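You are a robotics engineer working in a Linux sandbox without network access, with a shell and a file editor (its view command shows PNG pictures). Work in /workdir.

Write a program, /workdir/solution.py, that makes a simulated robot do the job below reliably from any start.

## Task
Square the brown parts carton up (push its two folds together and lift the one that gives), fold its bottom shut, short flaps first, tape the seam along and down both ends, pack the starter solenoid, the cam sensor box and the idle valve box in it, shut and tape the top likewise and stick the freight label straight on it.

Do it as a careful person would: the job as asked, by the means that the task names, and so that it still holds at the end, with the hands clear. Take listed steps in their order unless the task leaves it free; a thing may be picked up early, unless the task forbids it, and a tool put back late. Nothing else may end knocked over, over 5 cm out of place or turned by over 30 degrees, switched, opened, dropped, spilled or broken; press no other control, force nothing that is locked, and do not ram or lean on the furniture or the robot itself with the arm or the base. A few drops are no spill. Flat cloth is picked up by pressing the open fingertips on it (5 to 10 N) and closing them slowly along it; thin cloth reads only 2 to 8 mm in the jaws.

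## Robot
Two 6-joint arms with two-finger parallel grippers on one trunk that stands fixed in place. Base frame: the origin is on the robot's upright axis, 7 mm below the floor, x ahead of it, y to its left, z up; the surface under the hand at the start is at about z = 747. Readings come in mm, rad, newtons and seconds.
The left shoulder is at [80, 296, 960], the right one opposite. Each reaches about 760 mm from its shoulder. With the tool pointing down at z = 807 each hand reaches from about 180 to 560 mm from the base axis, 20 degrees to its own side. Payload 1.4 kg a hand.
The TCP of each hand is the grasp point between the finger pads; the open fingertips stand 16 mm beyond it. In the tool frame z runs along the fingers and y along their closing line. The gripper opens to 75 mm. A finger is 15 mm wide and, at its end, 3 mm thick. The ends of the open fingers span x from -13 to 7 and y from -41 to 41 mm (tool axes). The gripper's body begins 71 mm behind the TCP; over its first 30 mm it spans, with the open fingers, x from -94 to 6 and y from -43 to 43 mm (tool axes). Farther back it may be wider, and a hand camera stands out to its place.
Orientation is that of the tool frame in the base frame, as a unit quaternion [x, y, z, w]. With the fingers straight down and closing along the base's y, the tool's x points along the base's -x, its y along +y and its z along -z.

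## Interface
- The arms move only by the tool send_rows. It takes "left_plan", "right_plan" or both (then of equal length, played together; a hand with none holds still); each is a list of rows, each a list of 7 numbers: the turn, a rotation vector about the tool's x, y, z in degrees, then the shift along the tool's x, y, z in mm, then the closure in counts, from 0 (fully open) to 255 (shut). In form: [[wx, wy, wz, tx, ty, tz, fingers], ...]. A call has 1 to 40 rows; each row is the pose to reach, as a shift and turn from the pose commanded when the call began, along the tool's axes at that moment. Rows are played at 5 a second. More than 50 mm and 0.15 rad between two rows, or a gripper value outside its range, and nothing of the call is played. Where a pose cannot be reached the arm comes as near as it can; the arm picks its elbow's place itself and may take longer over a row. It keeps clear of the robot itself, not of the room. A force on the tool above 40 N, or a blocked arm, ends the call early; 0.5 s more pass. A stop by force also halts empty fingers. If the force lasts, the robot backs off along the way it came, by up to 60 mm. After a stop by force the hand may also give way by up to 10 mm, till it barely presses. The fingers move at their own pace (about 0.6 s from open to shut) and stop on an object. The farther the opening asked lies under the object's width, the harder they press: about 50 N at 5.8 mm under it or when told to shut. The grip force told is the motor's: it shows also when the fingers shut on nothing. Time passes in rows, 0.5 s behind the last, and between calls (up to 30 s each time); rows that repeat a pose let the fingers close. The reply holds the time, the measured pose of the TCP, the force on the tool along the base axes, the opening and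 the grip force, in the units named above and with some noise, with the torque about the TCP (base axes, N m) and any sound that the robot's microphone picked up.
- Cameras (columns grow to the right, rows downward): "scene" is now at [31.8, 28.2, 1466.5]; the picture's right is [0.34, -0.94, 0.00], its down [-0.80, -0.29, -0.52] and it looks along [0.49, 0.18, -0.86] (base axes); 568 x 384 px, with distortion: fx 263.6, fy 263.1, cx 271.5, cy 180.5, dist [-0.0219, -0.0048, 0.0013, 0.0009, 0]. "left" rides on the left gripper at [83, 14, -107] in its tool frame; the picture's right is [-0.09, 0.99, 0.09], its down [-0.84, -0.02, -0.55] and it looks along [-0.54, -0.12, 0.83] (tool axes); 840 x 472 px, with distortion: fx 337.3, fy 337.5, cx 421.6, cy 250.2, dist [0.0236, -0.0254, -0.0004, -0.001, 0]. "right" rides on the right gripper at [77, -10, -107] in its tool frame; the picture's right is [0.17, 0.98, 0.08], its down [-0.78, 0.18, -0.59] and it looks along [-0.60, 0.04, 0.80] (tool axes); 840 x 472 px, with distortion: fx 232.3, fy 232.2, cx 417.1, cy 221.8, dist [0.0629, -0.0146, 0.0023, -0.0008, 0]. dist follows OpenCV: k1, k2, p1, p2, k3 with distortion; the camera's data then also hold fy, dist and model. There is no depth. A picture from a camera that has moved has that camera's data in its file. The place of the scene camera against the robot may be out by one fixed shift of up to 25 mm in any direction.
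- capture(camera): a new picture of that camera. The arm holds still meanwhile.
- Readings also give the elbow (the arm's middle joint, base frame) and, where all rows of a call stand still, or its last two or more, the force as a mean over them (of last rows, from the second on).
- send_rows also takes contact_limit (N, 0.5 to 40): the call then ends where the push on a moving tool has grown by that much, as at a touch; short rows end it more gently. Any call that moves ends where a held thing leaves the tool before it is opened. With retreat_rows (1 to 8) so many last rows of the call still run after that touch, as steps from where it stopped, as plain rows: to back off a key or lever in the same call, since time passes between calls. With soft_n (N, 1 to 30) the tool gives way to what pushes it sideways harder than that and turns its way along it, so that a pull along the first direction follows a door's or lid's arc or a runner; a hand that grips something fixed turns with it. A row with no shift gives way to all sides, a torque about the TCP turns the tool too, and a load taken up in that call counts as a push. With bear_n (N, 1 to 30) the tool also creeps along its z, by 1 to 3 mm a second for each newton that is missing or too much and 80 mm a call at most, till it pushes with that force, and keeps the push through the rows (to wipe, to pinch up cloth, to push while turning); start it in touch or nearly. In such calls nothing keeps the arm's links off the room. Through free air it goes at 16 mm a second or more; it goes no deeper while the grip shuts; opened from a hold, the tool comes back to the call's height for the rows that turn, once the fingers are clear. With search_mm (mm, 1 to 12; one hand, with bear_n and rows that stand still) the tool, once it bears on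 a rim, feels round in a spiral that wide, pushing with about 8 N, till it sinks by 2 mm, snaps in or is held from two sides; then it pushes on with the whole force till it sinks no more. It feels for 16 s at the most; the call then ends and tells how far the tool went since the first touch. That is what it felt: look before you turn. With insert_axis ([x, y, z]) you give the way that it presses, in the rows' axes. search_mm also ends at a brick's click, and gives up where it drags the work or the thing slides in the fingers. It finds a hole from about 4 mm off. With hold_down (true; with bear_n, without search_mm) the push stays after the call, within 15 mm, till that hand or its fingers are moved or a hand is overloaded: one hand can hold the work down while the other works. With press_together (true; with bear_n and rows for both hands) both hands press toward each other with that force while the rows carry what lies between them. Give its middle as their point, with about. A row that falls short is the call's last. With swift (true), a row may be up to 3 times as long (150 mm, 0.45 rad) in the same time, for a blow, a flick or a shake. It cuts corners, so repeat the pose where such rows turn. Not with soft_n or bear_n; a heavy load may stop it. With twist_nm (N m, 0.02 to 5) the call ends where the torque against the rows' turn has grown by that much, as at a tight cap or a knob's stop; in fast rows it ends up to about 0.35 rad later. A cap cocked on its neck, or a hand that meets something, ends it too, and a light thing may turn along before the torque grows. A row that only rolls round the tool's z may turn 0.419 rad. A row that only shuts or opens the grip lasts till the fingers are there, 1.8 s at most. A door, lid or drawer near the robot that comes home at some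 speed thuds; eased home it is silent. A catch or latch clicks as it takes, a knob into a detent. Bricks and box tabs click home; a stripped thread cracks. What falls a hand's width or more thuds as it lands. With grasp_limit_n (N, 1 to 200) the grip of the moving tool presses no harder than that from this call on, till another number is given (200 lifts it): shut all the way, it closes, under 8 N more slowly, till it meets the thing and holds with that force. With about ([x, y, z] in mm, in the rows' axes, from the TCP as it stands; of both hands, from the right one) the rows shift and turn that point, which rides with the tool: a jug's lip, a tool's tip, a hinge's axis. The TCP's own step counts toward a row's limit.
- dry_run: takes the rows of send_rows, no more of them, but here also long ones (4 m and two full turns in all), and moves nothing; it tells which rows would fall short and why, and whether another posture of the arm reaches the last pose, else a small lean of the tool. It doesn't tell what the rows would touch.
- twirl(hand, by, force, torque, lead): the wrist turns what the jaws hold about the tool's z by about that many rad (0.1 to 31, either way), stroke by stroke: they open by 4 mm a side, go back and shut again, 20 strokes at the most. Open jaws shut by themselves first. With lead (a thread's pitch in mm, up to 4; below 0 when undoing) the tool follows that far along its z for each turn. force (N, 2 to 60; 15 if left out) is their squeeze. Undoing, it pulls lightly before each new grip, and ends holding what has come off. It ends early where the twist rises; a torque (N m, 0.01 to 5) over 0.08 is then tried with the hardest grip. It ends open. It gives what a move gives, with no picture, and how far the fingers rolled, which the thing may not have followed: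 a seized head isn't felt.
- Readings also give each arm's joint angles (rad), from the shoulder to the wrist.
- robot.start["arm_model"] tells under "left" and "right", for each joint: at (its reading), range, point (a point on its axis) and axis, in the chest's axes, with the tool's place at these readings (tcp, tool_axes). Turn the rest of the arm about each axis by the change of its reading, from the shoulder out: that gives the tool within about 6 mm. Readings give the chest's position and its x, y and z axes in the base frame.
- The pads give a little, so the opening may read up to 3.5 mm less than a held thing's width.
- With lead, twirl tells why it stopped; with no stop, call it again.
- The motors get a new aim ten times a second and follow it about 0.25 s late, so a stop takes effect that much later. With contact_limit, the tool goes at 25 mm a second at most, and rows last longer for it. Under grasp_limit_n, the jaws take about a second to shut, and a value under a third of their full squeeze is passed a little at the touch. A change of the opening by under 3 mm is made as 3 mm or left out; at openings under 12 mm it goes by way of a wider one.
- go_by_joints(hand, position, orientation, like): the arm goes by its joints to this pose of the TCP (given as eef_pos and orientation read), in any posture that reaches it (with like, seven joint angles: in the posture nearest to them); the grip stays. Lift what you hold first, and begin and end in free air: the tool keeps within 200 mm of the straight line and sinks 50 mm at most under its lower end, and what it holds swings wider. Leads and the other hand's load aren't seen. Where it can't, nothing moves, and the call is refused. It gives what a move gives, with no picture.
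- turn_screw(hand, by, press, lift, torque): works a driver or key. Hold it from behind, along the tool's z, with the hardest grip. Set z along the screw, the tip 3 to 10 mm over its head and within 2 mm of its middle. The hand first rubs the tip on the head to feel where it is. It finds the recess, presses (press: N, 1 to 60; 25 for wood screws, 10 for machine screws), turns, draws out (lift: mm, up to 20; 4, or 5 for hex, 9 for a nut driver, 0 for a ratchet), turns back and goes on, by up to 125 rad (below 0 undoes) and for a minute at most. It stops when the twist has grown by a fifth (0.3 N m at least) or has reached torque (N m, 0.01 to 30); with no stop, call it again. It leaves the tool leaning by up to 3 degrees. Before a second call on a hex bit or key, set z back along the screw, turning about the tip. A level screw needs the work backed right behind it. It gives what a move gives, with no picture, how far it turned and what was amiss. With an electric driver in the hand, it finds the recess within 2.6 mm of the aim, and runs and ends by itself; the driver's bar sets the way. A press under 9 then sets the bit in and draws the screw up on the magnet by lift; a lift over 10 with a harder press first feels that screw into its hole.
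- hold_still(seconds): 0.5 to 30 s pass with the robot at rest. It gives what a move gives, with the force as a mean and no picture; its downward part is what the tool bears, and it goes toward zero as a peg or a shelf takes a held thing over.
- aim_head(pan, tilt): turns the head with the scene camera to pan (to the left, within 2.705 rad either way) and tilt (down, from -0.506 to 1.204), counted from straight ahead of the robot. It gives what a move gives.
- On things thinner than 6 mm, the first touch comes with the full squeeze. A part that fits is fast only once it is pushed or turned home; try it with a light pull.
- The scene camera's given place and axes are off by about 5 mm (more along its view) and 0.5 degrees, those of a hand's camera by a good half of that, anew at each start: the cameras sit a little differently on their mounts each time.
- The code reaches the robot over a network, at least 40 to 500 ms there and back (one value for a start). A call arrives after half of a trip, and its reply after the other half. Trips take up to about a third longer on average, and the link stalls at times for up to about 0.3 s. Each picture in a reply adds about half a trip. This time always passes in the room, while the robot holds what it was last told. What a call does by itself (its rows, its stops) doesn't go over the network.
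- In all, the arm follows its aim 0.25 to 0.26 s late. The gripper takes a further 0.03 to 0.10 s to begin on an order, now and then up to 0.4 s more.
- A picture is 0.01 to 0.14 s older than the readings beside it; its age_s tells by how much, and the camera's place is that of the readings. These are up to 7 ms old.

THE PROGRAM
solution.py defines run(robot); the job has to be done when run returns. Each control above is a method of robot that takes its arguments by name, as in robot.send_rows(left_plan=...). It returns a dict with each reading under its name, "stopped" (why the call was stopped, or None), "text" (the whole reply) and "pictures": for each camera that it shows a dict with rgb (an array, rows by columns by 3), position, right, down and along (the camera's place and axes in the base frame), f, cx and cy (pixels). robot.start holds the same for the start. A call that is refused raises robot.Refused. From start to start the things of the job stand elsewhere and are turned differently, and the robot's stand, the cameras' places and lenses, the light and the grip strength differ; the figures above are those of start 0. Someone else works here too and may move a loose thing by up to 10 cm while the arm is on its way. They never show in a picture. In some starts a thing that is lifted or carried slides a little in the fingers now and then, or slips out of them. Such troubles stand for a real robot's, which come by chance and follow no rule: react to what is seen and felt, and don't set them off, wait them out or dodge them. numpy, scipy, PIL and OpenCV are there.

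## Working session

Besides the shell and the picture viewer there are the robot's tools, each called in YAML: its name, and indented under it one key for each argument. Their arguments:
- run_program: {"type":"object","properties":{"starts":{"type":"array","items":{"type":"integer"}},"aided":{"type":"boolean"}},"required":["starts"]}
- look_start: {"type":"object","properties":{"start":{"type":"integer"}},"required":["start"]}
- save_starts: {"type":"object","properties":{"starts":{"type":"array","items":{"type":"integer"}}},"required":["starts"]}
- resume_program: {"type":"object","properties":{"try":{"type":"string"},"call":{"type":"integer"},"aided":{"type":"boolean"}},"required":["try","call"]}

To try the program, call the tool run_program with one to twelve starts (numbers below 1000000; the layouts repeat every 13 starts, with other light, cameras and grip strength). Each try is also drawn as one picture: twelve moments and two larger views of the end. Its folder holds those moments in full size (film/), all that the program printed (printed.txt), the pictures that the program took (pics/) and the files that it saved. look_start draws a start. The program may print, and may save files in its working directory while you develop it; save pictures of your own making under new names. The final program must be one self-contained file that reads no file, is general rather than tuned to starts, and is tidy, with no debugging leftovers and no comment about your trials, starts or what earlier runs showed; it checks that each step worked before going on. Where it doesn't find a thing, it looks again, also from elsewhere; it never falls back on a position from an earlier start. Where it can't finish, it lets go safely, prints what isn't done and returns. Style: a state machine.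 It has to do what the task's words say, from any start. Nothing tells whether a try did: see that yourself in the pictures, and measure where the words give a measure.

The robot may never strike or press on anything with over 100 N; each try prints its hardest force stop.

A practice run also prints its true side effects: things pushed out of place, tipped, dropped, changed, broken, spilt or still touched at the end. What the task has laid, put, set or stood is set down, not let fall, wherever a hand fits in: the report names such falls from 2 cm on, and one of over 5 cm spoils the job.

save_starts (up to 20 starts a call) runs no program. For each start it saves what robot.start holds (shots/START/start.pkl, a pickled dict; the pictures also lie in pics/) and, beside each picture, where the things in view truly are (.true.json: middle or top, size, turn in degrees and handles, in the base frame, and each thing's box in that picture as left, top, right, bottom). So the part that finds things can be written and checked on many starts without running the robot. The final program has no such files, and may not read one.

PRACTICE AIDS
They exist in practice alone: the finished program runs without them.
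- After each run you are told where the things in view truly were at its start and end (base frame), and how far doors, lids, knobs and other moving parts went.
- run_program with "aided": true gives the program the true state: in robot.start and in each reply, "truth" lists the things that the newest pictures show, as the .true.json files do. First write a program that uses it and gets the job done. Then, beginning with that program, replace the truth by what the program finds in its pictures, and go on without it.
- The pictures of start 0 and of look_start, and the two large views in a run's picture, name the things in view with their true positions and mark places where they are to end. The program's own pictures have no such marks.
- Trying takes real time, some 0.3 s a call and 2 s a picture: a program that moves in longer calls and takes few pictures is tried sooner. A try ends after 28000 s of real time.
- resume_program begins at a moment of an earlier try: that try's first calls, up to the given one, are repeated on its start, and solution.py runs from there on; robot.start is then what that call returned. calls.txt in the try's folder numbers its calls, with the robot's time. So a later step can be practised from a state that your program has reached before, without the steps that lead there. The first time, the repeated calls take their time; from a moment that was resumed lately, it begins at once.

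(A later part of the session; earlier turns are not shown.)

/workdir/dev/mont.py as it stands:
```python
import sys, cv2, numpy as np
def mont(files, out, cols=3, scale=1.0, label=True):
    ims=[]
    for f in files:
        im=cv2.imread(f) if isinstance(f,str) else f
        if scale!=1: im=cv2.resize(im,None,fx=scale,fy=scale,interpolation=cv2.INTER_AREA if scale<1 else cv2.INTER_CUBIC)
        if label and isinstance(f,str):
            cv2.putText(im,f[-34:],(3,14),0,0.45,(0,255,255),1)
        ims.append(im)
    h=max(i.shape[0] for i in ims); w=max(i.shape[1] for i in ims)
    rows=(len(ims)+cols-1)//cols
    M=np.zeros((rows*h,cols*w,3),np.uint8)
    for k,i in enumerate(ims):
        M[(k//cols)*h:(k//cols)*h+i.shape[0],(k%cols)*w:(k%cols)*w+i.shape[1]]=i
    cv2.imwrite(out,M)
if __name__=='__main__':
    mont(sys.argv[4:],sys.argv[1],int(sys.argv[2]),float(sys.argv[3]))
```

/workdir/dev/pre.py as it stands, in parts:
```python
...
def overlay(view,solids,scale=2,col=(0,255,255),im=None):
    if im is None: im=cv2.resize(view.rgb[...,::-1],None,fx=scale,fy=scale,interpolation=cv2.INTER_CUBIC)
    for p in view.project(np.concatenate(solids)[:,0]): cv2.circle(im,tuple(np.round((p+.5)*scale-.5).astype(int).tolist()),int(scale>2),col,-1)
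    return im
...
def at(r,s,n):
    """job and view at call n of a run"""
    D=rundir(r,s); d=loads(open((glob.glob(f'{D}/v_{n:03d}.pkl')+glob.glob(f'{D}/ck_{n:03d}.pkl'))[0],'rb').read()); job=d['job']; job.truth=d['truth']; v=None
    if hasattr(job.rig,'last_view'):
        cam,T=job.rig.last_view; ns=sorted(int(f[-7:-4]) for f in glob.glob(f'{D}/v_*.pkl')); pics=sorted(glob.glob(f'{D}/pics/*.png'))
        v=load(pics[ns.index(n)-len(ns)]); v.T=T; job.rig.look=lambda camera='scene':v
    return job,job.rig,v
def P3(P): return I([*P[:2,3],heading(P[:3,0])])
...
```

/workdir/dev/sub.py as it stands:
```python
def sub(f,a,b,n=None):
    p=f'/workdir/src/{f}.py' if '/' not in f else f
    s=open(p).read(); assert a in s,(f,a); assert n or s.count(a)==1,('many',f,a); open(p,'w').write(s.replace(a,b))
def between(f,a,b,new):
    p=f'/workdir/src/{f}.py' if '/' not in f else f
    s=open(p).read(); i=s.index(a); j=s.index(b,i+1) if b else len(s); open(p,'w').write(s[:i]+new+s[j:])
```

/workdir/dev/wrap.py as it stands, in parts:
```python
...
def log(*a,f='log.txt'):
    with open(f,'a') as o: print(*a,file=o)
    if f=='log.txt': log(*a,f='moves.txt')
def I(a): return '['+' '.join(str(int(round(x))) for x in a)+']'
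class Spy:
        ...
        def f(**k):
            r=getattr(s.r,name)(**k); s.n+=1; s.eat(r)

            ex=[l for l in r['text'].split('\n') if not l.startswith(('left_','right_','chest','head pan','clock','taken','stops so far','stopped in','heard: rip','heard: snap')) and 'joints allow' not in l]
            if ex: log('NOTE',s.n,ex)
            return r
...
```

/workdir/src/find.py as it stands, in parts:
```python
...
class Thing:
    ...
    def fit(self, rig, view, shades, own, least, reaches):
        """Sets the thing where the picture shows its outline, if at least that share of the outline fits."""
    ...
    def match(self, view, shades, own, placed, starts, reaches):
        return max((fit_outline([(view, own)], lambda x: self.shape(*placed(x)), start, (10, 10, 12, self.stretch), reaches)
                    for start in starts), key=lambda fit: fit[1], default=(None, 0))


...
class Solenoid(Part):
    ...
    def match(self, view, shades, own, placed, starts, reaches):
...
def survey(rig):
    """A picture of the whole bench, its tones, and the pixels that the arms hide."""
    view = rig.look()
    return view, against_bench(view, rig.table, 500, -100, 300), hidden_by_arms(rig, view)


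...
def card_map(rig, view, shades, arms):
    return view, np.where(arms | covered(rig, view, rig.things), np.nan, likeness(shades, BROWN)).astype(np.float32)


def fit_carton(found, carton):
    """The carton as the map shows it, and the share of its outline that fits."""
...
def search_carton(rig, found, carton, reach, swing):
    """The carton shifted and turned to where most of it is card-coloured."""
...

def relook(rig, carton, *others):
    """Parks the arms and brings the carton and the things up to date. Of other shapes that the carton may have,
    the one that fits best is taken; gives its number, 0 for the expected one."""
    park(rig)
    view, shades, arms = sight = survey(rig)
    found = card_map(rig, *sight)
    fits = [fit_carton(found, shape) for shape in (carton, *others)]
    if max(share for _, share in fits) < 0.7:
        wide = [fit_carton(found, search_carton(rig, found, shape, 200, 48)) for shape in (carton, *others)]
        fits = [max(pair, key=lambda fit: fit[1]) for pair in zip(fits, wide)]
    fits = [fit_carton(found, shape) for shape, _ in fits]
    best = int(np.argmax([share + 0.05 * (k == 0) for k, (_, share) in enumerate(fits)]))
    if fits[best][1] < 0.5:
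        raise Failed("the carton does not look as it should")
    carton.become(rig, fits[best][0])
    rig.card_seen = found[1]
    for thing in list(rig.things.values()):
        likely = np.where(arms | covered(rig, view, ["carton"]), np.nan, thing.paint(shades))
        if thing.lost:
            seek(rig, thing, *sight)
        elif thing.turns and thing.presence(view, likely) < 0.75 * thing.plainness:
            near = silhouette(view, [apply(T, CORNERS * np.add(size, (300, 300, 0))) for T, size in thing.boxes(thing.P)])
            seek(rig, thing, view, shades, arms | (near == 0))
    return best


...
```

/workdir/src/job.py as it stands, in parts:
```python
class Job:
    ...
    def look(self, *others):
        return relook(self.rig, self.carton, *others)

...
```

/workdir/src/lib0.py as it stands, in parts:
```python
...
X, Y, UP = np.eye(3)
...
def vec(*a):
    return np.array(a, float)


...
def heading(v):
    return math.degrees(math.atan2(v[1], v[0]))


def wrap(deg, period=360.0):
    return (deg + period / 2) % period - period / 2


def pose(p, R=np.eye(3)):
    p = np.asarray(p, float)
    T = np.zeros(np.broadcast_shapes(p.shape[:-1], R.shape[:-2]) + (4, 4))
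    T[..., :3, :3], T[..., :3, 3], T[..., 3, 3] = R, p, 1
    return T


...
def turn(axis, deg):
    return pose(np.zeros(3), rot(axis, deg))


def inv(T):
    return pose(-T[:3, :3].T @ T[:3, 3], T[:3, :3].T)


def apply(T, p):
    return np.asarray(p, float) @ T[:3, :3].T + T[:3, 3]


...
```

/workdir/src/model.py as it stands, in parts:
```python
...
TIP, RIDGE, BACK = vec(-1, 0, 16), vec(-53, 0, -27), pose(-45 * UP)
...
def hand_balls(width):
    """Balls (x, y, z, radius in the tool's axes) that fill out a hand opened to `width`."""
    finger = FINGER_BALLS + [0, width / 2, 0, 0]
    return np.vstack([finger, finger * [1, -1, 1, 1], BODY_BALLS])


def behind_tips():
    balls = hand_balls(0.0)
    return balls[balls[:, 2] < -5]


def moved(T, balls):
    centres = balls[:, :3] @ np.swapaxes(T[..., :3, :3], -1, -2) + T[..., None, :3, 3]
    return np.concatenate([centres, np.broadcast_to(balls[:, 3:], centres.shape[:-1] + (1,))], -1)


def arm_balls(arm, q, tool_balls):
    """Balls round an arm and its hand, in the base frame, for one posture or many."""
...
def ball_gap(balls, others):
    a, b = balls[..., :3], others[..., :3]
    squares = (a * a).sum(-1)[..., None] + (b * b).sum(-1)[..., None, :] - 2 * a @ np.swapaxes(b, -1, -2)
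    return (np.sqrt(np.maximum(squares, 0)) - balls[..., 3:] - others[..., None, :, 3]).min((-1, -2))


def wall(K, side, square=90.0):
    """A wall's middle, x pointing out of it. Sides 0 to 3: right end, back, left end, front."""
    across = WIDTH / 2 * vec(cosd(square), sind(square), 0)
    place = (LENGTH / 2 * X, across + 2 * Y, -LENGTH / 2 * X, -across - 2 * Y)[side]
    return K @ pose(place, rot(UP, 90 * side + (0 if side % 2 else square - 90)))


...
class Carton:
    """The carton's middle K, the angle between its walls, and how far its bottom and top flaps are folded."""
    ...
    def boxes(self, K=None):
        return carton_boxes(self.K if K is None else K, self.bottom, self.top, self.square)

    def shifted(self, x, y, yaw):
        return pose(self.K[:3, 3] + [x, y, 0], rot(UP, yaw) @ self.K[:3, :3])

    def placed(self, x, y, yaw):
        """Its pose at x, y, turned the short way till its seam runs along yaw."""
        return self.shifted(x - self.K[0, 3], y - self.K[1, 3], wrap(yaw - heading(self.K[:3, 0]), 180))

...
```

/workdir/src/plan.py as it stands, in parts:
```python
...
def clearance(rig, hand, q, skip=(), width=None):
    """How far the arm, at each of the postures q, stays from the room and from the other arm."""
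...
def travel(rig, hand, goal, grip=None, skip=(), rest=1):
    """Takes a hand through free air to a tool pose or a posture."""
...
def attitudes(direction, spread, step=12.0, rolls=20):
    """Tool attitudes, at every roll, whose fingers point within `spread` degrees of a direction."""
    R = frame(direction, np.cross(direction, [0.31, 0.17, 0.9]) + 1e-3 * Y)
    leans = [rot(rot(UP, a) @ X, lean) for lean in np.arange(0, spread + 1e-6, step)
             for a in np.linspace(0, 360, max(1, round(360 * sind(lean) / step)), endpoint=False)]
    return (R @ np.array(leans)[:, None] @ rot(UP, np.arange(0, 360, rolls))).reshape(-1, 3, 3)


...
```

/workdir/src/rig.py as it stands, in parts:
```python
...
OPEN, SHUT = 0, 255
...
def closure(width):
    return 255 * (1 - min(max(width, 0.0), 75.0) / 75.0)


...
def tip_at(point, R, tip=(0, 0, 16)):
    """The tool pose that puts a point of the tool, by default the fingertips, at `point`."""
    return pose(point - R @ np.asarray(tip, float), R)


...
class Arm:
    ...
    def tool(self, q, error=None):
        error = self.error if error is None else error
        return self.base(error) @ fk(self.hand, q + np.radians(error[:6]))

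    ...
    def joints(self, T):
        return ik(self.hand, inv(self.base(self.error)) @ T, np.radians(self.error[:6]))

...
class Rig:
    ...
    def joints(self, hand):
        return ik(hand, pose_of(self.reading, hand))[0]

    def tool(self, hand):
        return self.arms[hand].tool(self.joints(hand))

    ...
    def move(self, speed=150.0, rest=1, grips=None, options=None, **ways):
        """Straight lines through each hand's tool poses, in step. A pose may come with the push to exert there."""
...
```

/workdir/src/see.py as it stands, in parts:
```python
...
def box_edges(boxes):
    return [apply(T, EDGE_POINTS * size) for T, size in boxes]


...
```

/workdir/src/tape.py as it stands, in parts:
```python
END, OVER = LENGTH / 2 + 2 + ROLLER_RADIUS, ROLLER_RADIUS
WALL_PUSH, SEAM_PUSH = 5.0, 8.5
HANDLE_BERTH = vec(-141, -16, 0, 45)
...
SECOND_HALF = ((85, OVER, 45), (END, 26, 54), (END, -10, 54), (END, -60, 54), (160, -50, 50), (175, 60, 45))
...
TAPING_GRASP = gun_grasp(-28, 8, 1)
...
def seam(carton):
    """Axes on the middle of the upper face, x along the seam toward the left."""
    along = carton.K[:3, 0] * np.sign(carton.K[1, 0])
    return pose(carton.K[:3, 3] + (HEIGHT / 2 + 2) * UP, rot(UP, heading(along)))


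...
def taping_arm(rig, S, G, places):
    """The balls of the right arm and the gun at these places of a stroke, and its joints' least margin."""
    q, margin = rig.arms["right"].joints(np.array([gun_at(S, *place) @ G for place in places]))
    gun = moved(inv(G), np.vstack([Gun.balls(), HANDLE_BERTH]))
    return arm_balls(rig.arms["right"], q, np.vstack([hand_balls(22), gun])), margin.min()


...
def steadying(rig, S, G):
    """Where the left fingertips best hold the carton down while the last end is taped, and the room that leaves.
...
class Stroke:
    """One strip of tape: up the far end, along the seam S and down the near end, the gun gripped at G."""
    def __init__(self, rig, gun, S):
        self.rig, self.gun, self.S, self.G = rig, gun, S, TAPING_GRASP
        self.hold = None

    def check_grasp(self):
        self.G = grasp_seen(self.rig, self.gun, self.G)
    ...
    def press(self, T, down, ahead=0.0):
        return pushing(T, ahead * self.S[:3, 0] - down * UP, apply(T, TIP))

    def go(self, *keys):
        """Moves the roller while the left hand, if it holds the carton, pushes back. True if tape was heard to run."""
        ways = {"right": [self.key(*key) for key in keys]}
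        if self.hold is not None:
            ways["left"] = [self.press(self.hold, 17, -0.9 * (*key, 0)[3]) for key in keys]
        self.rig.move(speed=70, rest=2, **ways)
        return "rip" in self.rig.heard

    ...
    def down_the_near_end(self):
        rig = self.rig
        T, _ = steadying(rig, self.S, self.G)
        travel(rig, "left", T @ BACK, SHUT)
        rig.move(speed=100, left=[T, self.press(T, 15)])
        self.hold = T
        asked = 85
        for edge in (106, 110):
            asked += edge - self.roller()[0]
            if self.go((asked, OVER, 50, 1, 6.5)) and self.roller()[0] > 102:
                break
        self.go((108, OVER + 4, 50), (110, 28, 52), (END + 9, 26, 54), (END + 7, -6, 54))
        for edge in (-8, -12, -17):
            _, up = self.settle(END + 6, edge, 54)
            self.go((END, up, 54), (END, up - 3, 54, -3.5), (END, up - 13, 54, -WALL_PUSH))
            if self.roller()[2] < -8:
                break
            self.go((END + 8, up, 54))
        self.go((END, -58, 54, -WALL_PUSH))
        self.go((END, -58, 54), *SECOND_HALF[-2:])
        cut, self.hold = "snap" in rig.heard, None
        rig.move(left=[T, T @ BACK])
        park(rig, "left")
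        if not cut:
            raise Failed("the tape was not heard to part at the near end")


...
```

```bash
cd /workdir && cat > /tmp/c.py <<'EOF'
exec(open('/workdir/dev/pre.py').read())
import re
def st(rig,S,G,lim,d,spread,spots):
    left, taping = rig.arms["left"], taping_arm(rig, S, G, SECOND_HALF)[0]
    R = attitudes(S[:3, :3] @ d, spread, 8, 15); R=R[np.abs(R[:,2,1])<lim]
    tools = np.concatenate([tip_at(apply(S, [along, y, 0]), R, TIP) for along,y in spots])
    (down, margin), (above, margin_above) = left.joints(tools), left.joints(tools @ BACK)
    margin = np.minimum(margin, margin_above + 0.05)
    up=4 * (moved(tools, behind_tips()) @ vec(0, 0, 1, -1) - S[2, 3]).min(1) + 12
    spare = np.minimum(100 * margin, up)
    good = spare > 0
    spare[good] = np.minimum(spare[good], clearance(rig, "left", down[good], ("carton", "gun", "arm"), 0) + 12)
    for q, right in ((down, taping.reshape(-1, 4)), (above, taping[[0, -1]].reshape(-1, 4))):
        spare[good] = np.minimum(spare[good], ball_gap(arm_balls(left, q[good], hand_balls(0)), right))
    off_middle = np.linalg.norm((tools @ np.r_[TIP, 1])[:, :3] - S[:3, 3], axis=1)
    b = np.argmax(np.minimum(spare, 23) - 0.1 * off_middle - 14 * np.abs(tools[:, 2, 1])); A=inv(S)@tools[b]
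    return f"{spare[b]:.0f}/{spare.max():.0f} j{100*margin[b]:.0f} u{up[b]:.0f} {apply(A,TIP)[0]:.0f} y{100*A[2,1]:.0f} z{I(100*A[:3,2])}"
for R in (99,103):
  for D in sorted(glob.glob(f'/workdir/runs/{R:03d}_*')):
    S=int(D.split('start')[1]); L=open(D+'/moves.txt').read().split('\n')
    idx=[i for i,l in enumerate(L) if 'down_the_near_end<tape l[' in l]
    for a,b in list(zip(idx[::2],idx[1::2]))[-1:]:
        n=int(L[a].split()[0]); ns=sorted(int(f[-7:-4]) for f in glob.glob(D+'/v_*.pkl')); m=max(k for k in ns if k<=n)
        job,rig,v=at(R,S,m); Sx=seam(job.carton); sp=[(10,-65),(40,-65),(70,-65)]
        print(R,S,n,P3(Sx),'|',st(rig,Sx,TAPING_GRASP,1,vec(-.35,.6,-.7),25,sp),'|',st(rig,Sx,TAPING_GRASP,.5,vec(-.35,.6,-.7),25,sp),'|',st(rig,Sx,TAPING_GRASP,.5,vec(-.3,.5,-.8),33,sp))
EOF
python3 /tmp/c.py
```

```text
99 78 468 [485 -125 141] | 25/31 j54 u26 40 y-70 z[-55 66 -51] | 12/13 j18 u15 70 y-8 z[-27 71 -65] | 14/15 j14 u26 70 y4 z[-17 53 -83]
99 79 258 [482 -116 146] | 23/50 j23 u70 10 y-9 z[-43 50 -75] | 23/38 j23 u70 10 y-9 z[-43 50 -75] | 20/35 j26 u74 10 y1 z[-43 47 -77]
99 80 433 [456 -148 138] | 23/30 j56 u24 40 y-69 z[-54 66 -51] | 12/13 j12 u39 40 y-0 z[-24 41 -88] | 16/16 j16 u26 70 y4 z[-17 53 -83]
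99 81 421 [482 -135 141] | 23/31 j25 u26 10 y-70 z[-55 66 -51] | 14/16 j14 u40 40 y0 z[-24 42 -88] | 13/18 j13 u26 70 y4 z[-17 53 -83]
99 82 423 [548 -62 150] | 23/32 j24 u30 10 y-70 z[-55 66 -52] | 14/16 j17 u14 70 y-10 z[-27 71 -65] | 12/17 j12 u34 10 y-15 z[-36 38 -85]
99 83 263 [490 -103 147] | 23/43 j23 u38 10 y-31 z[-48 58 -66] | 23/28 j23 u38 10 y-31 z[-48 58 -66] | 22/32 j22 u26 70 y4 z[-17 53 -83]
99 84 405 [547 -70 147] | 24/26 j48 u36 70 y-74 z[-48 58 -66] | 12/12 j23 u39 70 y1 z[-24 42 -88] | 9/13 j26 u34 40 y-15 z[-36 38 -85]
99 85 424 [508 -112 145] | 22/33 j42 u43 10 y-61 z[-60 55 -59] | 20/20 j35 u53 40 y-48 z[-48 58 -65] | 22/22 j25 u35 40 y-47 z[-44 65 -62]
99 86 438 [483 -107 141] | 23/28 j39 u37 40 y-75 z[-48 58 -65] | 14/14 j14 u33 70 y11 z[-14 51 -85] | 20/20 j20 u26 70 y4 z[-17 53 -83]
99 87 413 [488 -127 144] | 23/43 j23 u33 70 y12 z[-14 51 -85] | 23/28 j23 u33 70 y12 z[-14 51 -85] | 23/32 j23 u40 40 y-4 z[-23 42 -88]
103 89 458 [522 -87 144] | 19/19 j25 u29 70 y-76 z[-44 75 -49] | 11/11 j24 u17 70 y-29 z[-30 52 -80] | 8/11 j16 u8 40 y-7 z[-30 51 -81]
103 90 433 [507 -134 141] | 23/26 j32 u32 40 y-80 z[-55 66 -51] | 13/13 j20 u40 70 y0 z[-24 42 -88] | 9/15 j23 u34 40 y-15 z[-36 38 -85]
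103 91 445 [481 -91 144] | 22/33 j22 u33 70 y12 z[-14 51 -85] | 22/22 j22 u33 70 y12 z[-14 51 -85] | 26/26 j32 u26 70 y4 z[-17 53 -83]
103 92 436 [523 -146 142] | 20/39 j25 u37 40 y-31 z[-48 58 -65] | 20/27 j25 u37 40 y-31 z[-48 58 -65] | 20/31 j36 u42 40 y-36 z[-53 55 -65]
103 93 446 [463 -150 137] | 23/29 j50 u23 40 y-69 z[-54 66 -51] | 11/12 j13 u39 40 y-1 z[-24 41 -88] | 13/14 j15 u14 40 y-22 z[-30 51 -81]
103 94 430 [464 -144 139] | 14/32 j15 u40 40 y-0 z[-24 42 -88] | 14/14 j15 u40 40 y-0 z[-24 42 -88] | 16/16 j16 u26 70 y4 z[-17 53 -83]
103 95 424 [476 -95 144] | 23/36 j23 u33 70 y12 z[-14 51 -85] | 23/23 j23 u33 70 y12 z[-14 51 -85] | 22/26 j22 u26 40 y4 z[-17 53 -83]
103 96 482 [545 -90 145] | 24/24 j24 u29 70 y-76 z[-44 75 -49] | 9/11 j16 u39 70 y1 z[-24 42 -88] | 8/11 j12 u8 40 y-7 z[-30 51 -81]
103 97 407 [547 -73 147] | 22/26 j36 u32 40 y-80 z[-55 66 -52] | 12/12 j22 u39 70 y1 z[-24 42 -88] | 9/13 j26 u34 40 y-15 z[-36 38 -85]
103 98 414 [483 -135 140] | 24/27 j45 u32 40 y-80 z[-55 66 -51] | 8/11 j16 u40 40 y-0 z[-24 42 -88] | 13/13 j13 u14 40 y-22 z[-30 51 -81]
103 99 427 [505 -130 140] | 23/23 j39 u37 70 y-75 z[-48 58 -65] | 11/11 j28 u40 70 y0 z[-24 42 -88] | 8/12 j13 u8 40 y8 z[-30 51 -81]
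```

```bash
cd /workdir && grep -n "stick_label" runs/103_start90/log.txt | head -2; cat > dev/x_dig.py <<'EOF'
def main(job):
    rig=job.rig; job.look(); st=Stroke(rig,job.gun,seam(job.carton)); T0,_=steadying(rig,st.S,st.G); log('@@',I(100*T0[:3,1]),I(100*T0[:3,2]))
    travel(rig,'left',T0@BACK,SHUT)
    for force in (8,10,12,14,17,20):
        for k in range(3):
            T=pose((12*k-12)*st.S[:3,0]+3*k*st.S[:3,1])@T0
            rig.move(speed=100,left=[T@BACK,T,st.press(T,force)])
            z=[rig.tool('left')[2,3]]
            for ahead in (-1,4.5,0):
                rig.move(speed=70,rest=10,left=st.press(T,force,ahead)); z.append(rig.tool('left')[2,3])
            rig.move(left=[T,T@BACK]); d=(rig.tool('left')-T@BACK)[:3,3]; log('@@',SPY.n,force,np.array(z),I(d))
            if d[2]<-10:
                for name,way,g in (('roll',[T,T@turn(UP,40),T@turn(UP,40)@BACK],SHUT),('roll-',[T,T@turn(UP,-40),T@turn(UP,-40)@BACK],SHUT),('open',[T@BACK],closure(25))):
                    rig.move(speed=70,rest=3,grips={'left':g},left=way); d=(rig.tool('left')-way[-1])[:3,3]; log('@@',SPY.n,name,I(d))
                    if d[2]>-8: break
                else: return
                rig.move(grips={'left':SHUT},left=T@BACK)
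EOF
n=$(grep "== .* stick_label" runs/103_start90/log.txt | head -1 | cut -d' ' -f2); echo $n; ./mk runs/103_start90/ck_$n.pkl dev/x_dig.py
```

```text
110:== 448 stick_label 0 1187 s cpu 142
448
```

resume_program:
  try: "103_start90"
  call: 448
  aided: true

```text
start 90: the program ran to its end; ended at 1472 s after 98 calls; force stops 0; side effects: none; picture: runs/104_start90/film.png
truly, at the start (base frame, mm): brown parts carton middle [414.0, -91.0, 748.0], turned -92.0 degrees; starter solenoid middle [389.0, 261.0, 768.0], turned 132.0 degrees; brown parts carton inside top [370.0, -90.0, 829.0], turned -92.0 degrees; cam sensor box middle [354.0, 73.0, 765.0], turned -13.0 degrees; idle valve box middle [506.0, 108.0, 770.0], turned 21.0 degrees; freight label middle [529.0, 262.0, 821.0], turned -101.0 degrees; brown parts carton left bottom flap middle [328.0, -53.0, 754.0], turned to 0.0 degrees (shut 90.0, open 0.0); brown parts carton front bottom flap middle [323.0, -88.0, 748.0], turned to 0.0 degrees (shut 90.0, open 0.0); brown parts carton left wall middle [416.0, -56.0, 754.0], turned to 2.0 degrees (shut 90.0, open 0.0); brown parts carton back bottom flap middle [317.0, -248.0, 757.0], turned to 0.0 degrees (shut 90.0, open 0.0); brown parts carton left top flap middle [503.0, -60.0, 754.0], turned to 0.0 degrees (shut 90.0, open 0.0); brown parts carton back wall middle [408.0, -251.0, 757.0], turned to 178.0 degrees (shut 90.0, open 0.0); brown parts carton front top flap middle [506.0, -95.0, 748.0], turned to 0.0 degrees (shut 90.0, open 0.0); brown parts carton back top flap middle [500.0, -255.0, 757.0], turned to 0.0 degrees (shut 90.0, open 0.0); label feeder middle [554.0, 257.0, 783.0], turned -101.0 degrees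; leaflet middle [757.0, -74.0, 879.0], turned -92.0 degrees
truly, at the end (base frame, mm): brown parts carton middle [548.0, 5.0, 798.0], turned -41.0 degrees; starter solenoid middle [505.0, -117.0, 773.0], turned 139.0 degrees; brown parts carton inside top [494.0, -57.0, 754.0], turned -41.0 degrees; cam sensor box middle [548.0, -67.0, 772.0], turned -43.0 degrees; idle valve box middle [442.0, -14.0, 777.0], turned -38.0 degrees; freight label middle [529.0, 262.0, 821.0], turned -101.0 degrees; brown parts carton left top flap middle [438.0, -7.0, 845.0], turned to 89.8 degrees (shut 90.0, open 0.0); brown parts carton front top flap middle [521.0, -26.0, 849.0], turned to 90.1 degrees (shut 90.0, open 0.0); brown parts carton back top flap middle [468.0, -89.0, 849.0], turned to 89.8 degrees (shut 90.0, open 0.0); brown parts carton left wall middle [407.0, 20.0, 798.0], turned to 89.2 degrees (shut 90.0, open 0.0); brown parts carton left bottom flap middle [438.0, -7.0, 751.0], turned to 89.7 degrees (shut 90.0, open 0.0); brown parts carton right top flap middle [552.0, -108.0, 845.0], turned to 89.8 degrees (shut 90.0, open 0.0); brown parts carton front bottom flap middle [521.0, -26.0, 748.0], turned to 90.0 degrees (shut 90.0, open 0.0); brown parts carton back wall middle [441.0, -120.0, 798.0], turned to 90.8 degrees (shut 90.0, open 0.0); brown parts carton back bottom flap middle [468.0, -89.0, 748.0], turned to 90.0 degrees (shut 90.0, open 0.0); brown parts carton right wall middle [582.0, -135.0, 798.0], turned to 89.2 degrees (shut 90.0, open 0.0)
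truly, parts that move: brown parts carton left bottom flap turns from 90 (shut) to 0 (open) degrees: 0 at the start, -5.6 to 154.6 on the way, 89.7 at the end; brown parts carton front bottom flap turns from 90 (shut) to 0 (open) degrees: 0 at the start, -0.5 to 90.3 on the way, 90 at the end; brown parts carton left wall turns from 90 (shut) to 0 (open) degrees: 2 at the start, 2 to 135 on the way, 89.2 at the end; brown parts carton back bottom flap turns from 90 (shut) to 0 (open) degrees: 0 at the start, -2.2 to 90.3 on the way, 90 at the end; brown parts carton left top flap turns from 90 (shut) to 0 (open) degrees: 0 at the start, -1.1 to 111.6 on the way, 89.8 at the end; brown parts carton back wall turns from 90 (shut) to 0 (open) degrees: 178 at the start, 45 to 178 on the way, 90.8 at the end; brown parts carton front top flap turns from 90 (shut) to 0 (open) degrees: 0 at the start, -1.3 to 90.3 on the way, 90.1 at the end; brown parts carton back top flap turns from 90 (shut) to 0 (open) degrees: 0 at the start, -3 to 90.3 on the way, 89.8 at the end
```

```bash
cd /workdir && grep -E '^@@|^!!|END|CRASH|NOTE' runs/104*/log.txt | cut -c1-170; cat src/see.py
```

```text
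@@ [-15 65 -75] [0 -76 -65]
@@ 455 8 [862.9 863.  862.6 863.1] [2 0 -1]
@@ 460 8 [863.  862.9 862.5 862.7] [-1 0 -5]
@@ 465 8 [862.8 862.8 862.2 862.6] [0 0 -2]
@@ 470 10 [862.3 862.5 862.1 862.1] [-1 1 -3]
@@ 475 10 [862.1 862.2 861.9 862. ] [0 0 -1]
@@ 480 10 [862.3 862.  862.1 862.3] [-2 0 -4]
@@ 485 12 [861.5 861.6 861.5 861.5] [0 2 -4]
@@ 490 12 [861.7 861.6 861.2 861.6] [-1 0 -2]
@@ 495 12 [861.6 861.5 861.  861.5] [-1 1 -2]
@@ 500 14 [861.2 861.1 860.7 860.9] [0 1 -2]
@@ 505 14 [861.  860.9 860.5 861. ] [0 1 -4]
@@ 510 14 [860.7 860.9 860.5 860.8] [0 -1 -3]
@@ 515 17 [860.3 860.2 859.7 859.9] [-1 1 -3]
@@ 520 17 [859.8 860.  859.5 860.1] [1 -1 -3]
@@ 525 17 [859.8 859.8 859.6 859.9] [0 -1 -1]
@@ 530 20 [858.9 858.8 856.8 858.6] [-6 1 -23]
@@ 531 roll [-2 -1 -4]
@@ 537 20 [858.3 858.5 856.6 858.4] [-9 -1 -23]
@@ 538 roll [0 -4 -3]
@@ 544 20 [858.5 858.7 856.7 858.6] [-7 3 -25]
@@ 545 roll [-1 0 -5]
CORNERS = np.array([[x, y, z] for x in (-0.5, 0.5) for y in (-0.5, 0.5) for z in (-0.5, 0.5)])
EDGE_POINTS = np.array([[a + s * (b - a), a + (s + 0.02) * (b - a)] for i, a in enumerate(CORNERS) for b in CORNERS[:i]
                        if np.abs(a - b).sum() == 1 for s in np.linspace(0.06, 0.92, 9)])


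def tones(rgb):
    """The logarithms of red over green, of green over blue, and of the brightness."""
    logs = np.log(cv2.GaussianBlur(np.asarray(rgb, np.float32), (0, 0), 0.7) + 6)
    return np.dstack([logs[..., :2] - logs[..., 1:], logs.mean(-1)])


def against_bench(view, table, x, y, reach):
    """The picture's tones less those of the bench round x, y, which is the least warm of the wide surfaces there."""
    found = tones(view.rgb)
    near = pick(found, view.project(level_grid(x - reach, x + reach, y - reach, y + reach, table, reach / 25)), np.nan)
    near = near[~np.isnan(near[..., 0])]
    if len(near) < 50:
        return found - np.median(found, (0, 1))
    warmth = near[:, 0] + near[:, 1]
    return found - np.median(near[np.abs(warmth - np.percentile(warmth, 30)) < 0.15], 0)


def likeness(shades, colour):
    """A map that is 1 where the tones have that colour and falls to 0 at the bench's."""
    axis = np.asarray(colour) / np.sum(np.square(colour))
    along, aside = shades[..., :2] @ axis, shades[..., :2] @ vec(-axis[1], axis[0])
    return (np.clip(along, 0, 1) * np.clip(2 - 3 * np.abs(aside) / np.maximum(along, 1), 0, 1)).astype(np.float32)


def darkness(shades):
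    return np.clip(-1.7 * shades[..., 2] - 0.5, 0, 1)


def bareness(shades):
    return np.clip(2 - 10 * np.linalg.norm(shades[..., :2], axis=-1), 0, 1) * (1 - darkness(shades))


def silhouette(view, hulls, scale=1):
    mask = np.zeros((scale * view.h, scale * view.w), np.uint8)
    for points in hulls:
        px = view.project(points.reshape(-1, 3))
        px = px[px[:, 0] > -9e3]
        if len(px) > 2:
            cv2.fillConvexPoly(mask, cv2.convexHull(np.round(scale * (px + 0.5) - 0.5).astype(np.int32)), 1)
    return mask


def pick(image, px, border=0):
    px = px.astype(np.float32)
    return cv2.remap(image, px[..., 0], px[..., 1], cv2.INTER_LINEAR, borderValue=border)


def corners(boxes):
    return np.concatenate([apply(T, CORNERS * size) for T, size in boxes])


def box_edges(boxes):
    return [apply(T, EDGE_POINTS * size) for T, size in boxes]


def drum_edges(T, radius, length):
    """Edge points of a cylinder along the z axis of T."""
    def at(angle, s):
        return radius * cosd(angle), radius * sind(angle), s * length
    rims = [[at(a, s), at(a + 3, s)] for a in range(0, 360, 15) for s in (-0.5, 0.5)]
    sides = [[at(a, s), at(a, s + 0.03)] for a in range(0, 360, 20) for s in np.linspace(-0.4, 0.4, 6)]
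    return apply(T, np.array(rims + sides))


def outline_matches(view, likely, solids, reach):
    """For the edge points on the solids' outline: their numbers, normals and the nearest step in the map."""
    px = view.project(np.concatenate(solids))
    run = px[:, 1] - px[:, 0]
    length = np.linalg.norm(run, axis=1)
    px, normal = px[:, 0], run[:, ::-1] * [1, -1] / (length[:, None] + 1e-9)
    sides = pick(silhouette(view, solids, 3).astype(np.float32),
                 3 * (px[:, None] + normal[:, None] * [[-0.7], [0.7]] + 0.5) - 0.5, np.nan)
    normal *= np.sign(sides[:, :1] - sides[:, 1:])
    on = np.flatnonzero((np.abs(sides[:, 0] - sides[:, 1]) > 0.9) & (length > 0.08))
    if not len(on):
        return on, normal[on], px[on], 0
    steps = np.arange(-reach - 3, reach + 3.1, 0.25)
    profile = pick(likely, px[on, None] + normal[on, None] * steps[:, None], np.nan)
    seen = ~np.isnan(profile).any(1)
    taps = np.linspace(-3, 3, 25)
    taps = -taps * np.exp(-taps ** 2 / 3)
    fall = np.lib.stride_tricks.sliding_window_view(np.nan_to_num(profile), 25, 1) @ taps / taps[:12].sum()
    best = np.argmax(fall * (1 - 0.3 * (steps[12:-12] / reach) ** 2), 1)
    good = seen & (fall.max(1) > 0.25) & (best > 0) & (best < fall.shape[1] - 1)
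    return on[good], normal[on[good]], (px[on] + normal[on] * steps[12:-12][best, None])[good], int(seen.sum())


def fit_outline(maps, shape, x, spread, reaches=(12, 7, 4, 2.5)):
    """Fits shape(x), a list of convex solids, to maps of (view, likeness). Also gives the share of it that fits."""
    prior, share = np.array(x, float), 0.0
    for reach in reaches:
        found = [outline_matches(view, likely, shape(x), reach) for view, likely in maps]

        def residuals(x):
            points = np.concatenate(shape(x))[:, 0]
            return np.concatenate([((view.project(points[on]) - target) * normal).sum(1)
                                   for (view, _), (on, normal, target, _) in zip(maps, found)])

        if sum(len(f[0]) for f in found) < 8:
            return prior, 0.0
        x = refine(residuals, x, spread, 4, prior, reach / 4)
        share = np.sum(np.abs(residuals(x)) < 1.2) / sum(f[3] for f in found)
    return x, share


def grain(image, faint):
    """The edges of an image as complex numbers: twice their direction, and a length that nears 1 where they are not faint."""
    image = cv2.GaussianBlur(image, (0, 0), 1.2)
    slope = np.atleast_3d(cv2.Sobel(image, -1, 1, 0) + 1j * cv2.Sobel(image, -1, 0, 1))
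    return (slope ** 2).sum(-1) / ((np.abs(slope) ** 2).sum(-1) + faint ** 2)


def fit_drawing(view, shades, own, bounds, pieces, starts, steps):
    """Fits pieces(x), convex solids with their tones from back to front, to a picture's edges within the bounds.

    Pieces of tone 1 are to lie on the map `own`, whose NaN pixels are hidden. Also gives how well the edges match."""
    px = view.project(bounds)
    px = np.clip(px[px[:, 0] > -9e3], 0, [view.w, view.h]).astype(int)
    if len(px) < 2 or np.ptp(px, axis=0).min() < 8:
        return starts[0], 0.0
    low, high = px.min(0), px.max(0)
    zoom = 0.8 * np.linalg.norm(bounds.mean(0) - view.T[:3, 3]) / view.K[0, 0]
    shades, own = (cv2.resize(image[low[1]:high[1], low[0]:high[0]], None, fx=zoom, fy=zoom, interpolation=cv2.INTER_CUBIC)
                   for image in (shades, own))
    seen = np.isfinite(own)
    edges = grain(shades, 0.25)[seen].conj()

    def matches(x):
        drawing = np.zeros(seen.shape, np.float32)
        for points, tone in pieces(x):
            outline = np.round(16 * (zoom * (view.project(points) + 0.5 - low) - 0.5)).astype(np.int32)
            cv2.fillConvexPoly(drawing, cv2.convexHull(outline), tone, shift=4)
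        drawn, coloured = grain(drawing, 0.8)[seen], own[seen & (drawing == 1)]
        return vec((drawn * edges).real.sum() / (np.abs(drawn).sum() + 100), coloured.sum() / (len(coloured) + 100))

    simplex = np.vstack([np.zeros(len(steps)), np.diag(steps)]) - 0.2 * np.array(steps)
    best = min((minimize(lambda x: -matches(x) @ (1, 0.35), x, method="Nelder-Mead",
                         options={"initial_simplex": x + simplex, "maxfev": 90}) for x in starts), key=lambda fit: fit.fun)
    return best.x, matches(best.x)[0]


def patch(x, y, z, length, width, step=14.0):
    """Points that fill a level rectangle."""
    return np.array([[x + u, y + v, z] for u in np.linspace(-length / 2, length / 2, 1 + round(length / step))
                     for v in np.linspace(-width / 2, width / 2, 1 + round(width / step))])


def rim(x, y, z, length, width, step=20.0):
    points = patch(x, y, z, length, width, step)
    return points[(np.abs(points[:, 0] - x) > length / 2 - 1) | (np.abs(points[:, 1] - y) > width / 2 - 1)]


def search(view, table, area, yaws, marks):
    """The best score that marks (a map, a weight, level points) collect in an area, and the x, y and yaw of it."""
    step, best = 4.0, (-1e9,)
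    pad = 2 + int(max(np.linalg.norm(points[:, :2], axis=1).max() for _, _, points in marks) / step)
    grid = level_grid(*(np.array(area) + pad * step * vec(-1, 1, -1, 1)), table, step)
    layers = [weight / len(points) * cv2.GaussianBlur(view.sample(grid + points[0, 2] * UP, image), (0, 0), 0.8)
              for image, weight, points in marks]
    for yaw in yaws:
        total = sum(layer[pad - i:-pad - i, pad - j:-pad - j] for layer, (_, _, points) in zip(layers, marks)
                    for i, j, _ in np.round(points @ rot(UP, yaw).T / step).astype(int))
        _, value, _, (col, row) = cv2.minMaxLoc(total)
        best = max(best, (value, *grid[pad + row, pad + col, :2], yaw))
    return best[0], vec(*best[1:])


def hidden_by_arms(rig, view, loads=True):
    """The pixels that the arms, and their loads, may cover."""
    mask, eye = np.zeros((view.h, view.w), np.uint8), view.T[:3, 3]
    ring = np.column_stack([cosd(np.arange(0, 360, 30)), sind(np.arange(0, 360, 30)), np.zeros(12)])
    for hand, arm in rig.arms.items():
        width = rig.opening(hand)
        balls = arm_balls(arm, rig.joints(hand), tool_balls(arm, width) if loads else hand_balls(width))
        away = np.linalg.norm(balls[:, :3] - eye, axis=1)
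        mask |= silhouette(view, [b[:3] + (b[3] + 3 + d / 100) * ring @ frame(b[:3] - eye, view.T[:3, 1]).T
                                  for b, d in zip(balls, away) if d > b[3] + 75])
    return mask > 0
```

```bash
cd /workdir && cat > /tmp/e.py <<'EOF'
exec(open('/workdir/dev/sub.py').read())
sub('tape','WALL_PUSH, SEAM_PUSH = 5.0, 8.5','WALL_PUSH, SEAM_PUSH, EDGE_HOLD, TIP_HOLD = 5.0, 8.5, 17.0, 11.0')
sub('tape','''        self.hold = None

    def check_grasp''','''        self.hold, self.weight = None, EDGE_HOLD

    def check_grasp''')
sub('tape','self.press(self.hold, 17, ','self.press(self.hold, self.weight, ')
sub('tape','''left=[T, self.press(T, 15)])
        self.hold = T
''','''left=[T, self.press(T, TIP_HOLD)])
        self.hold, self.weight = T, TIP_HOLD
''')
EOF
python3 /tmp/e.py; sed -n '/^class Carton/,$p' src/model.py | head -70; grep -h ' seen ' runs/103_start*/log.txt runs/099_start*/log.txt | python3 -c "
import sys,re,numpy as np
s=[max(map(int,re.findall(r'\[([^\]]*)\]',l)[3].split())) for l in sys.stdin if re.findall(r'\[([^\]]*)\]',l)[3]]
print(len(s),np.histogram(s,[0,50,55,60,65,70,75,80,85,90,101])[0])"
cat > /tmp/c.py <<'EOF'
exec(open('/workdir/dev/pre.py').read())
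job,rig,v=at(103,88,88); c=job.carton; found=card_map(rig,*survey(rig))
s=search_carton(rig,found,c,200,48); print(P3(c.K),P3(s.K))
for d in (0,-15,15,30):
  for sq in (c.square,75):
    k=Carton(c.shifted(0,0,d),sq,c.bottom,c.top)
    for _ in range(2): k,sh=fit_carton(found,k)
    print(d,sq,P3(k.K),round(k.square),round(sh,2))
k=Carton(c.placed(485,-120,108),71,c.bottom,c.top)
for _ in range(2): k,sh=fit_carton(found,k)
print(P3(k.K),round(k.square),round(sh,2))
cv2.imwrite('/tmp/m.jpg',np.hstack([cv2.cvtColor(cv2.resize((255*np.nan_to_num(found[1],nan=.5)).astype(np.uint8),None,fx=2,fy=2),cv2.COLOR_GRAY2BGR)[100:560,300:860],overlay(v,box_edges(k.boxes()),2)[100:560,300:860]]))
EOF
python3 /tmp/c.py
```

```text
class Carton:
    """The carton's middle K, the angle between its walls, and how far its bottom and top flaps are folded."""

    def __init__(self, K, square=90.0, bottom=(0, 0, 0, 0), top=(0, 0, 0, 0)):
        self.K, self.square, self.bottom, self.top = K, square, np.array(bottom, float), np.array(top, float)

    def boxes(self, K=None):
        return carton_boxes(self.K if K is None else K, self.bottom, self.top, self.square)

    def shifted(self, x, y, yaw):
        return pose(self.K[:3, 3] + [x, y, 0], rot(UP, yaw) @ self.K[:3, :3])

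    def placed(self, x, y, yaw):
        """Its pose at x, y, turned the short way till its seam runs along yaw."""
        return self.shifted(x - self.K[0, 3], y - self.K[1, 3], wrap(yaw - heading(self.K[:3, 0]), 180))

    def at(self, K):
        return Carton(K, self.square, self.bottom, self.top)

    def become(self, rig, other):
        vars(self).update(vars(other))
        rig.room["carton"] = self.boxes()

    def flaps(self, end):
        return self.bottom if end > 0 else self.top

    def folded(self, end, side, angle):
        other = self.at(self.K)
        other.flaps(end)[side] = angle
        return other


def outline_balls(boxes, radius=4.0):
    points = np.concatenate(box_edges(boxes))[::4, 0]
    return np.column_stack([points, np.full(len(points), radius)])
683 [ 10   3   1   2  16  60  48  50  69 424]
[440 -110 90] [500 -122 138]
0 89.09989783604864 [415 -109 71] 103 0.46
0 75 [474 -104 110] 68 0.92
-15 89.09989783604864 [421 -112 75] 98 0.43
-15 75 [476 -107 44] 108 0.78
15 89.09989783604864 [474 -104 110] 68 0.9
15 75 [474 -104 110] 68 0.92
30 89.09989783604864 [474 -104 110] 68 0.92
30 75 [474 -104 110] 68 0.92
[474 -104 110] 68 0.89
```

View /tmp/m.jpg

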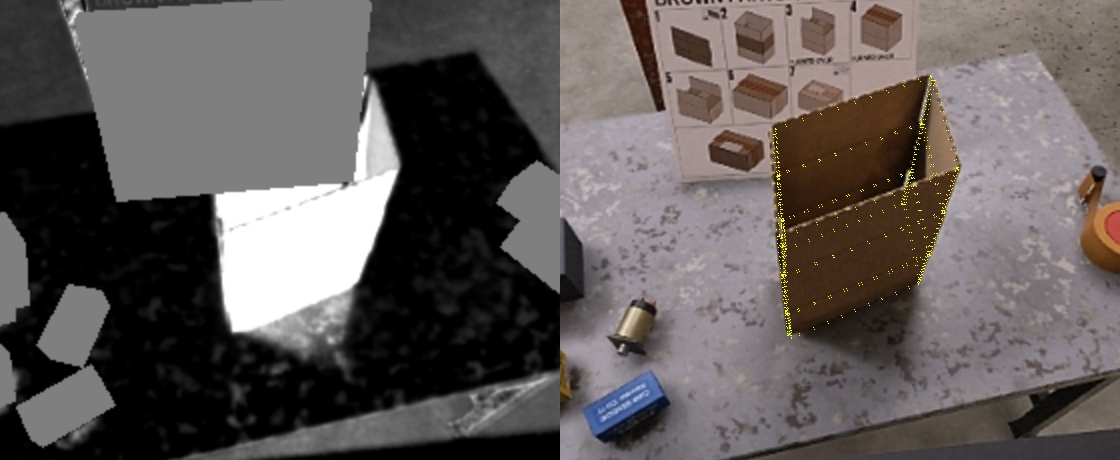

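```bash
cd /workdir && cat > /tmp/e.py <<'EOF'
exec(open('/workdir/dev/sub.py').read())
sub('find','''def relook(rig, carton, *others):''','''def seek_carton(rig, found, carton, reach):
    """The best fit of a carton that has got shifted and turned."""
    guesses = [search_carton(rig, found, carton.at(carton.shifted(0, 0, yaw)), reach, 0) for yaw in range(-48, 49, 12)]
    return max((fit_carton(found, fit_carton(found, guess)[0]) for guess in guesses), key=lambda fit: fit[1])


def relook(rig, carton, *others):''')
between('find','''    fits = [fit_carton(found, shape) for shape in (carton, *others)]''','''    best = int(np.argmax([share + 0.05''','''    fits = [fit_carton(found, fit_carton(found, shape)[0]) for shape in (carton, *others)]
    for doubtful, reach in ((0.7, 160), (0.55, 400)):
        if max(share for _, share in fits) < doubtful:
            wide = [seek_carton(rig, found, shape, reach) for shape in (carton, *others)]
            fits = [far if far[1] > near[1] + 0.1 else near for near, far in zip(fits, wide)]
''')
EOF
python3 /tmp/e.py; sed -n '/^def relook/,/^def reach_for/p' src/find.py
cat > /tmp/c.py <<'EOF'
exec(open('/workdir/dev/pre.py').read())
import re
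park=lambda *a:None
for R in (93,99,101,103):
  for D in sorted(glob.glob(f'/workdir/runs/{R:03d}_*')):
    S=int(D.split('start')[1]); k=0; prev=''
    for l in open(D+'/log.txt'):
        if ' seen ' not in l:
            if not re.match(r'\d+  |==',l): prev=l.strip()[:28]
            continue
        sh=re.findall(r'\[([^\]]*)\]',l)[3].split()
        d=np.abs(list(map(int,re.findall(r'\[([^\]]*)\]',l)[1].split())))
        if not sh or (max(map(int,sh))>=69 and d.max()<35) or l.split()[2] not in '0X': continue
        k+=1
        if k>4: break
        n=int(l.split()[0])
        try: job,rig,v=at(R,S,n)
        except Exception as e: continue
        c=job.carton; t=time.time()
        try: relook(rig,c); r=P3(c.K)
        except Failed: r='X'
        T=job.truth['carton']; W=wall(c.K,3,c.square)[:2,3]; W2=wall(c.K,1,c.square)[:2,3]
        e=min((W-T['centre'][:2],W2-T['centre'][:2]),key=np.linalg.norm)
        print(R,S,n,prev,'|',l.split()[2],re.findall(r'\[[^\]]*\]',l)[0],max(sh),'->',r,'err',I(e),round(wrap(heading(c.K[:3,0])-T['yaw'],180)),round(time.time()-t,1))
EOF
python3 /tmp/c.py
```

```text
def relook(rig, carton, *others):
    """Parks the arms and brings the carton and the things up to date. Of other shapes that the carton may have,
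    the one that fits best is taken; gives its number, 0 for the expected one."""
    park(rig)
    view, shades, arms = sight = survey(rig)
    found = card_map(rig, *sight)
    fits = [fit_carton(found, fit_carton(found, shape)[0]) for shape in (carton, *others)]
    for doubtful, reach in ((0.7, 160), (0.55, 400)):
        if max(share for _, share in fits) < doubtful:
            wide = [seek_carton(rig, found, shape, reach) for shape in (carton, *others)]
            fits = [far if far[1] > near[1] + 0.1 else near for near, far in zip(fits, wide)]
    best = int(np.argmax([share + 0.05 * (k == 0) for k, (_, share) in enumerate(fits)]))
    if fits[best][1] < 0.5:
        raise Failed("the carton does not look as it should")
    carton.become(rig, fits[best][0])
    rig.card_seen = found[1]
    for thing in list(rig.things.values()):
        likely = np.where(arms | covered(rig, view, ["carton"]), np.nan, thing.paint(shades))
        if thing.lost:
            seek(rig, thing, *sight)
        elif thing.turns and thing.presence(view, likely) < 0.75 * thing.plainness:
            near = silhouette(view, [apply(T, CORNERS * np.add(size, (300, 300, 0))) for T, size in thing.boxes(thing.P)])
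            seek(rig, thing, view, shades, arms | (near == 0))
    return best


def reach_for_carton(rig, hand, T, grip):
93 67 94 83 carry [455 -110 90] [455  | 0 [446 -110 98] 39 -> [446 -110 98] err [-13 4] 6 2.0Traceback (most recent call last):
  File "/tmp/c.py", line 11, in <module>
    sh=re.findall(r'\[([^\]]*)\]',l)[3].split()
       ~~~~~~~~~~~~~~~~~~~~~~~~~~~~~^^^
IndexError: list index out of range
```

```bash
cd /workdir && sed -i 's/(93,99,101,103)/(99,101,103)/; s/max(sh),/max(map(int,sh)),/' /tmp/c.py && python3 /tmp/c.py
```

```text
99 79 278 !! 271 the tape was not hear | 0 [482 -117 147] 65 -> [482 -117 147] err [0 3] 3 2.0
99 80 305 !! 298 a move ended early, s | 0 [380 -73 -2] 65 -> [380 -73 -2] err [-3 1] 0 0.3
99 80 447 406 tape -1 | 0 [495 -16 -29] 96 -> [495 -16 -29] err [-9 -1] 1 1.6
99 82 64 56 drag [395 -247 -114] | 0 [399 -244 -115] 44 -> [399 -244 -115] err [-4 4] 0 0.3
99 84 419 379 tape -1 | 0 [538 38 -32] 97 -> [538 38 -32] err [-11 -1] 0 1.4
99 85 77 64 square_up | 0 [466 -158 -111] 99 -> [466 -158 -111] err [-2 4] -1 0.2
99 87 261 251 roll_over | 0 [385 -113 -6] 64 -> [386 -113 -6] err [20 -2] 1 1.9
99 87 274 262 put_in [1 0 0] | 0 [385 -112 -6] 65 -> [385 -113 -6] err [20 -2] 1 1.8
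99 87 286 274 put_in [0 0 0] | 0 [385 -112 -6] 66 -> [385 -112 -6] err [20 -3] 1 1.7
99 87 298 286 put_in [13 0 0] | 0 [385 -112 -6] 67 -> [385 -112 -6] err [20 -3] 1 1.8
101 86 205 @@ DROP 200 1 0.5 | 0 [493 -87 153] 32 -> [493 -87 153] err [15 1] 0 2.0
101 86 222 @@ trouble the fingers misse | 0 [519 -4 163] 25 -> [519 -3 162] err [15 0] 1 4.5
103 88 88 77 carry [440 -110 90] [440  | 0 [432 -107 145] 54 -> [476 -100 110] err [-15 2] 2 2.1
103 88 97 !! 92 the fingers missed a f | 0 [430 -108 146] 56 -> [475 -101 109] err [-16 -2] 1 2.3
103 88 106 !! 106 the carton does not l | X [430 -108 146] 37 -> [474 -104 110] err [-17 -8] 2 2.3
103 88 108 !! 108 the carton does not l | X [430 -108 146] 43 -> [476 -100 111] err [-16 2] 3 2.3
103 89 273 !! 268 the cam sensor box is | 0 [425 -70 -6] 64 -> [425 -70 -6] err [-2 3] 1 0.3
103 89 472 !! 472 the carton does not l | X [522 -87 -36] 24 -> [468 168 -49] err [-13 4] 2 2.8
103 89 474 !! 474 the carton does not l | X [522 -87 -36] 25 -> [468 168 -52] err [-10 1] -1 1.0
103 89 476 !! 476 the carton does not l | X [522 -87 -36] 27 -> [469 167 -53] err [-8 -1] -2 0.8
103 91 232 190 tape 1 | 0 [493 -114 147] 66 -> [493 -114 147] err [-4 6] 2 1.7
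103 92 249 239 roll_over | 0 [409 -112 -4] 66 -> [409 -112 -4] err [13 1] 0 1.7
103 92 262 250 put_in [1 0 0] | 0 [409 -112 -4] 67 -> [409 -112 -4] err [13 0] 0 1.8
103 92 289 277 put_in [0 0 0] | 0 [409 -112 -4] 67 -> [409 -112 -4] err [13 1] 0 1.8
103 92 311 299 put_in [13 0 0] | 0 [408 -112 -4] 68 -> [408 -112 -4] err [13 1] 0 1.8
103 95 318 308 tow [485 -105 -75] | 0 [524 -75 -85] 100 -> [524 -75 -85] err [-2 -4] -1 0.1
103 96 93 80 square_up | 0 [437 -104 -99] 96 -> [437 -104 -99] err [-6 -1] 0 0.2
103 96 293 !! 286 the cam sensor box is | 0 [394 -70 -7] 54 -> [394 -70 -7] err [2 0] 0 0.2
103 97 254 244 roll_over | 0 [399 -108 -6] 65 -> [399 -108 -6] err [-9 -3] -1 1.6
103 97 267 255 put_in [1 0 0] | 0 [399 -108 -6] 67 -> [399 -108 -6] err [-9 -3] -1 1.6
103 97 279 267 put_in [8 0 0] | 0 [399 -108 -6] 65 -> [399 -108 -6] err [-8 -4] -1 1.6
103 98 428 387 tape -1 | 0 [531 77 -23] 95 -> [531 77 -23] err [3 6] 0 1.2
103 99 77 64 square_up | 0 [442 -126 -113] 96 -> [442 -126 -113] err [12 -6] 0 0.2
103 99 441 400 tape -1 | 0 [514 -15 -37] 100 -> [514 -15 -38] err [17 1] 0 1.3
```

```bash
cd /workdir && ./mk
```

```text
(no output)
```

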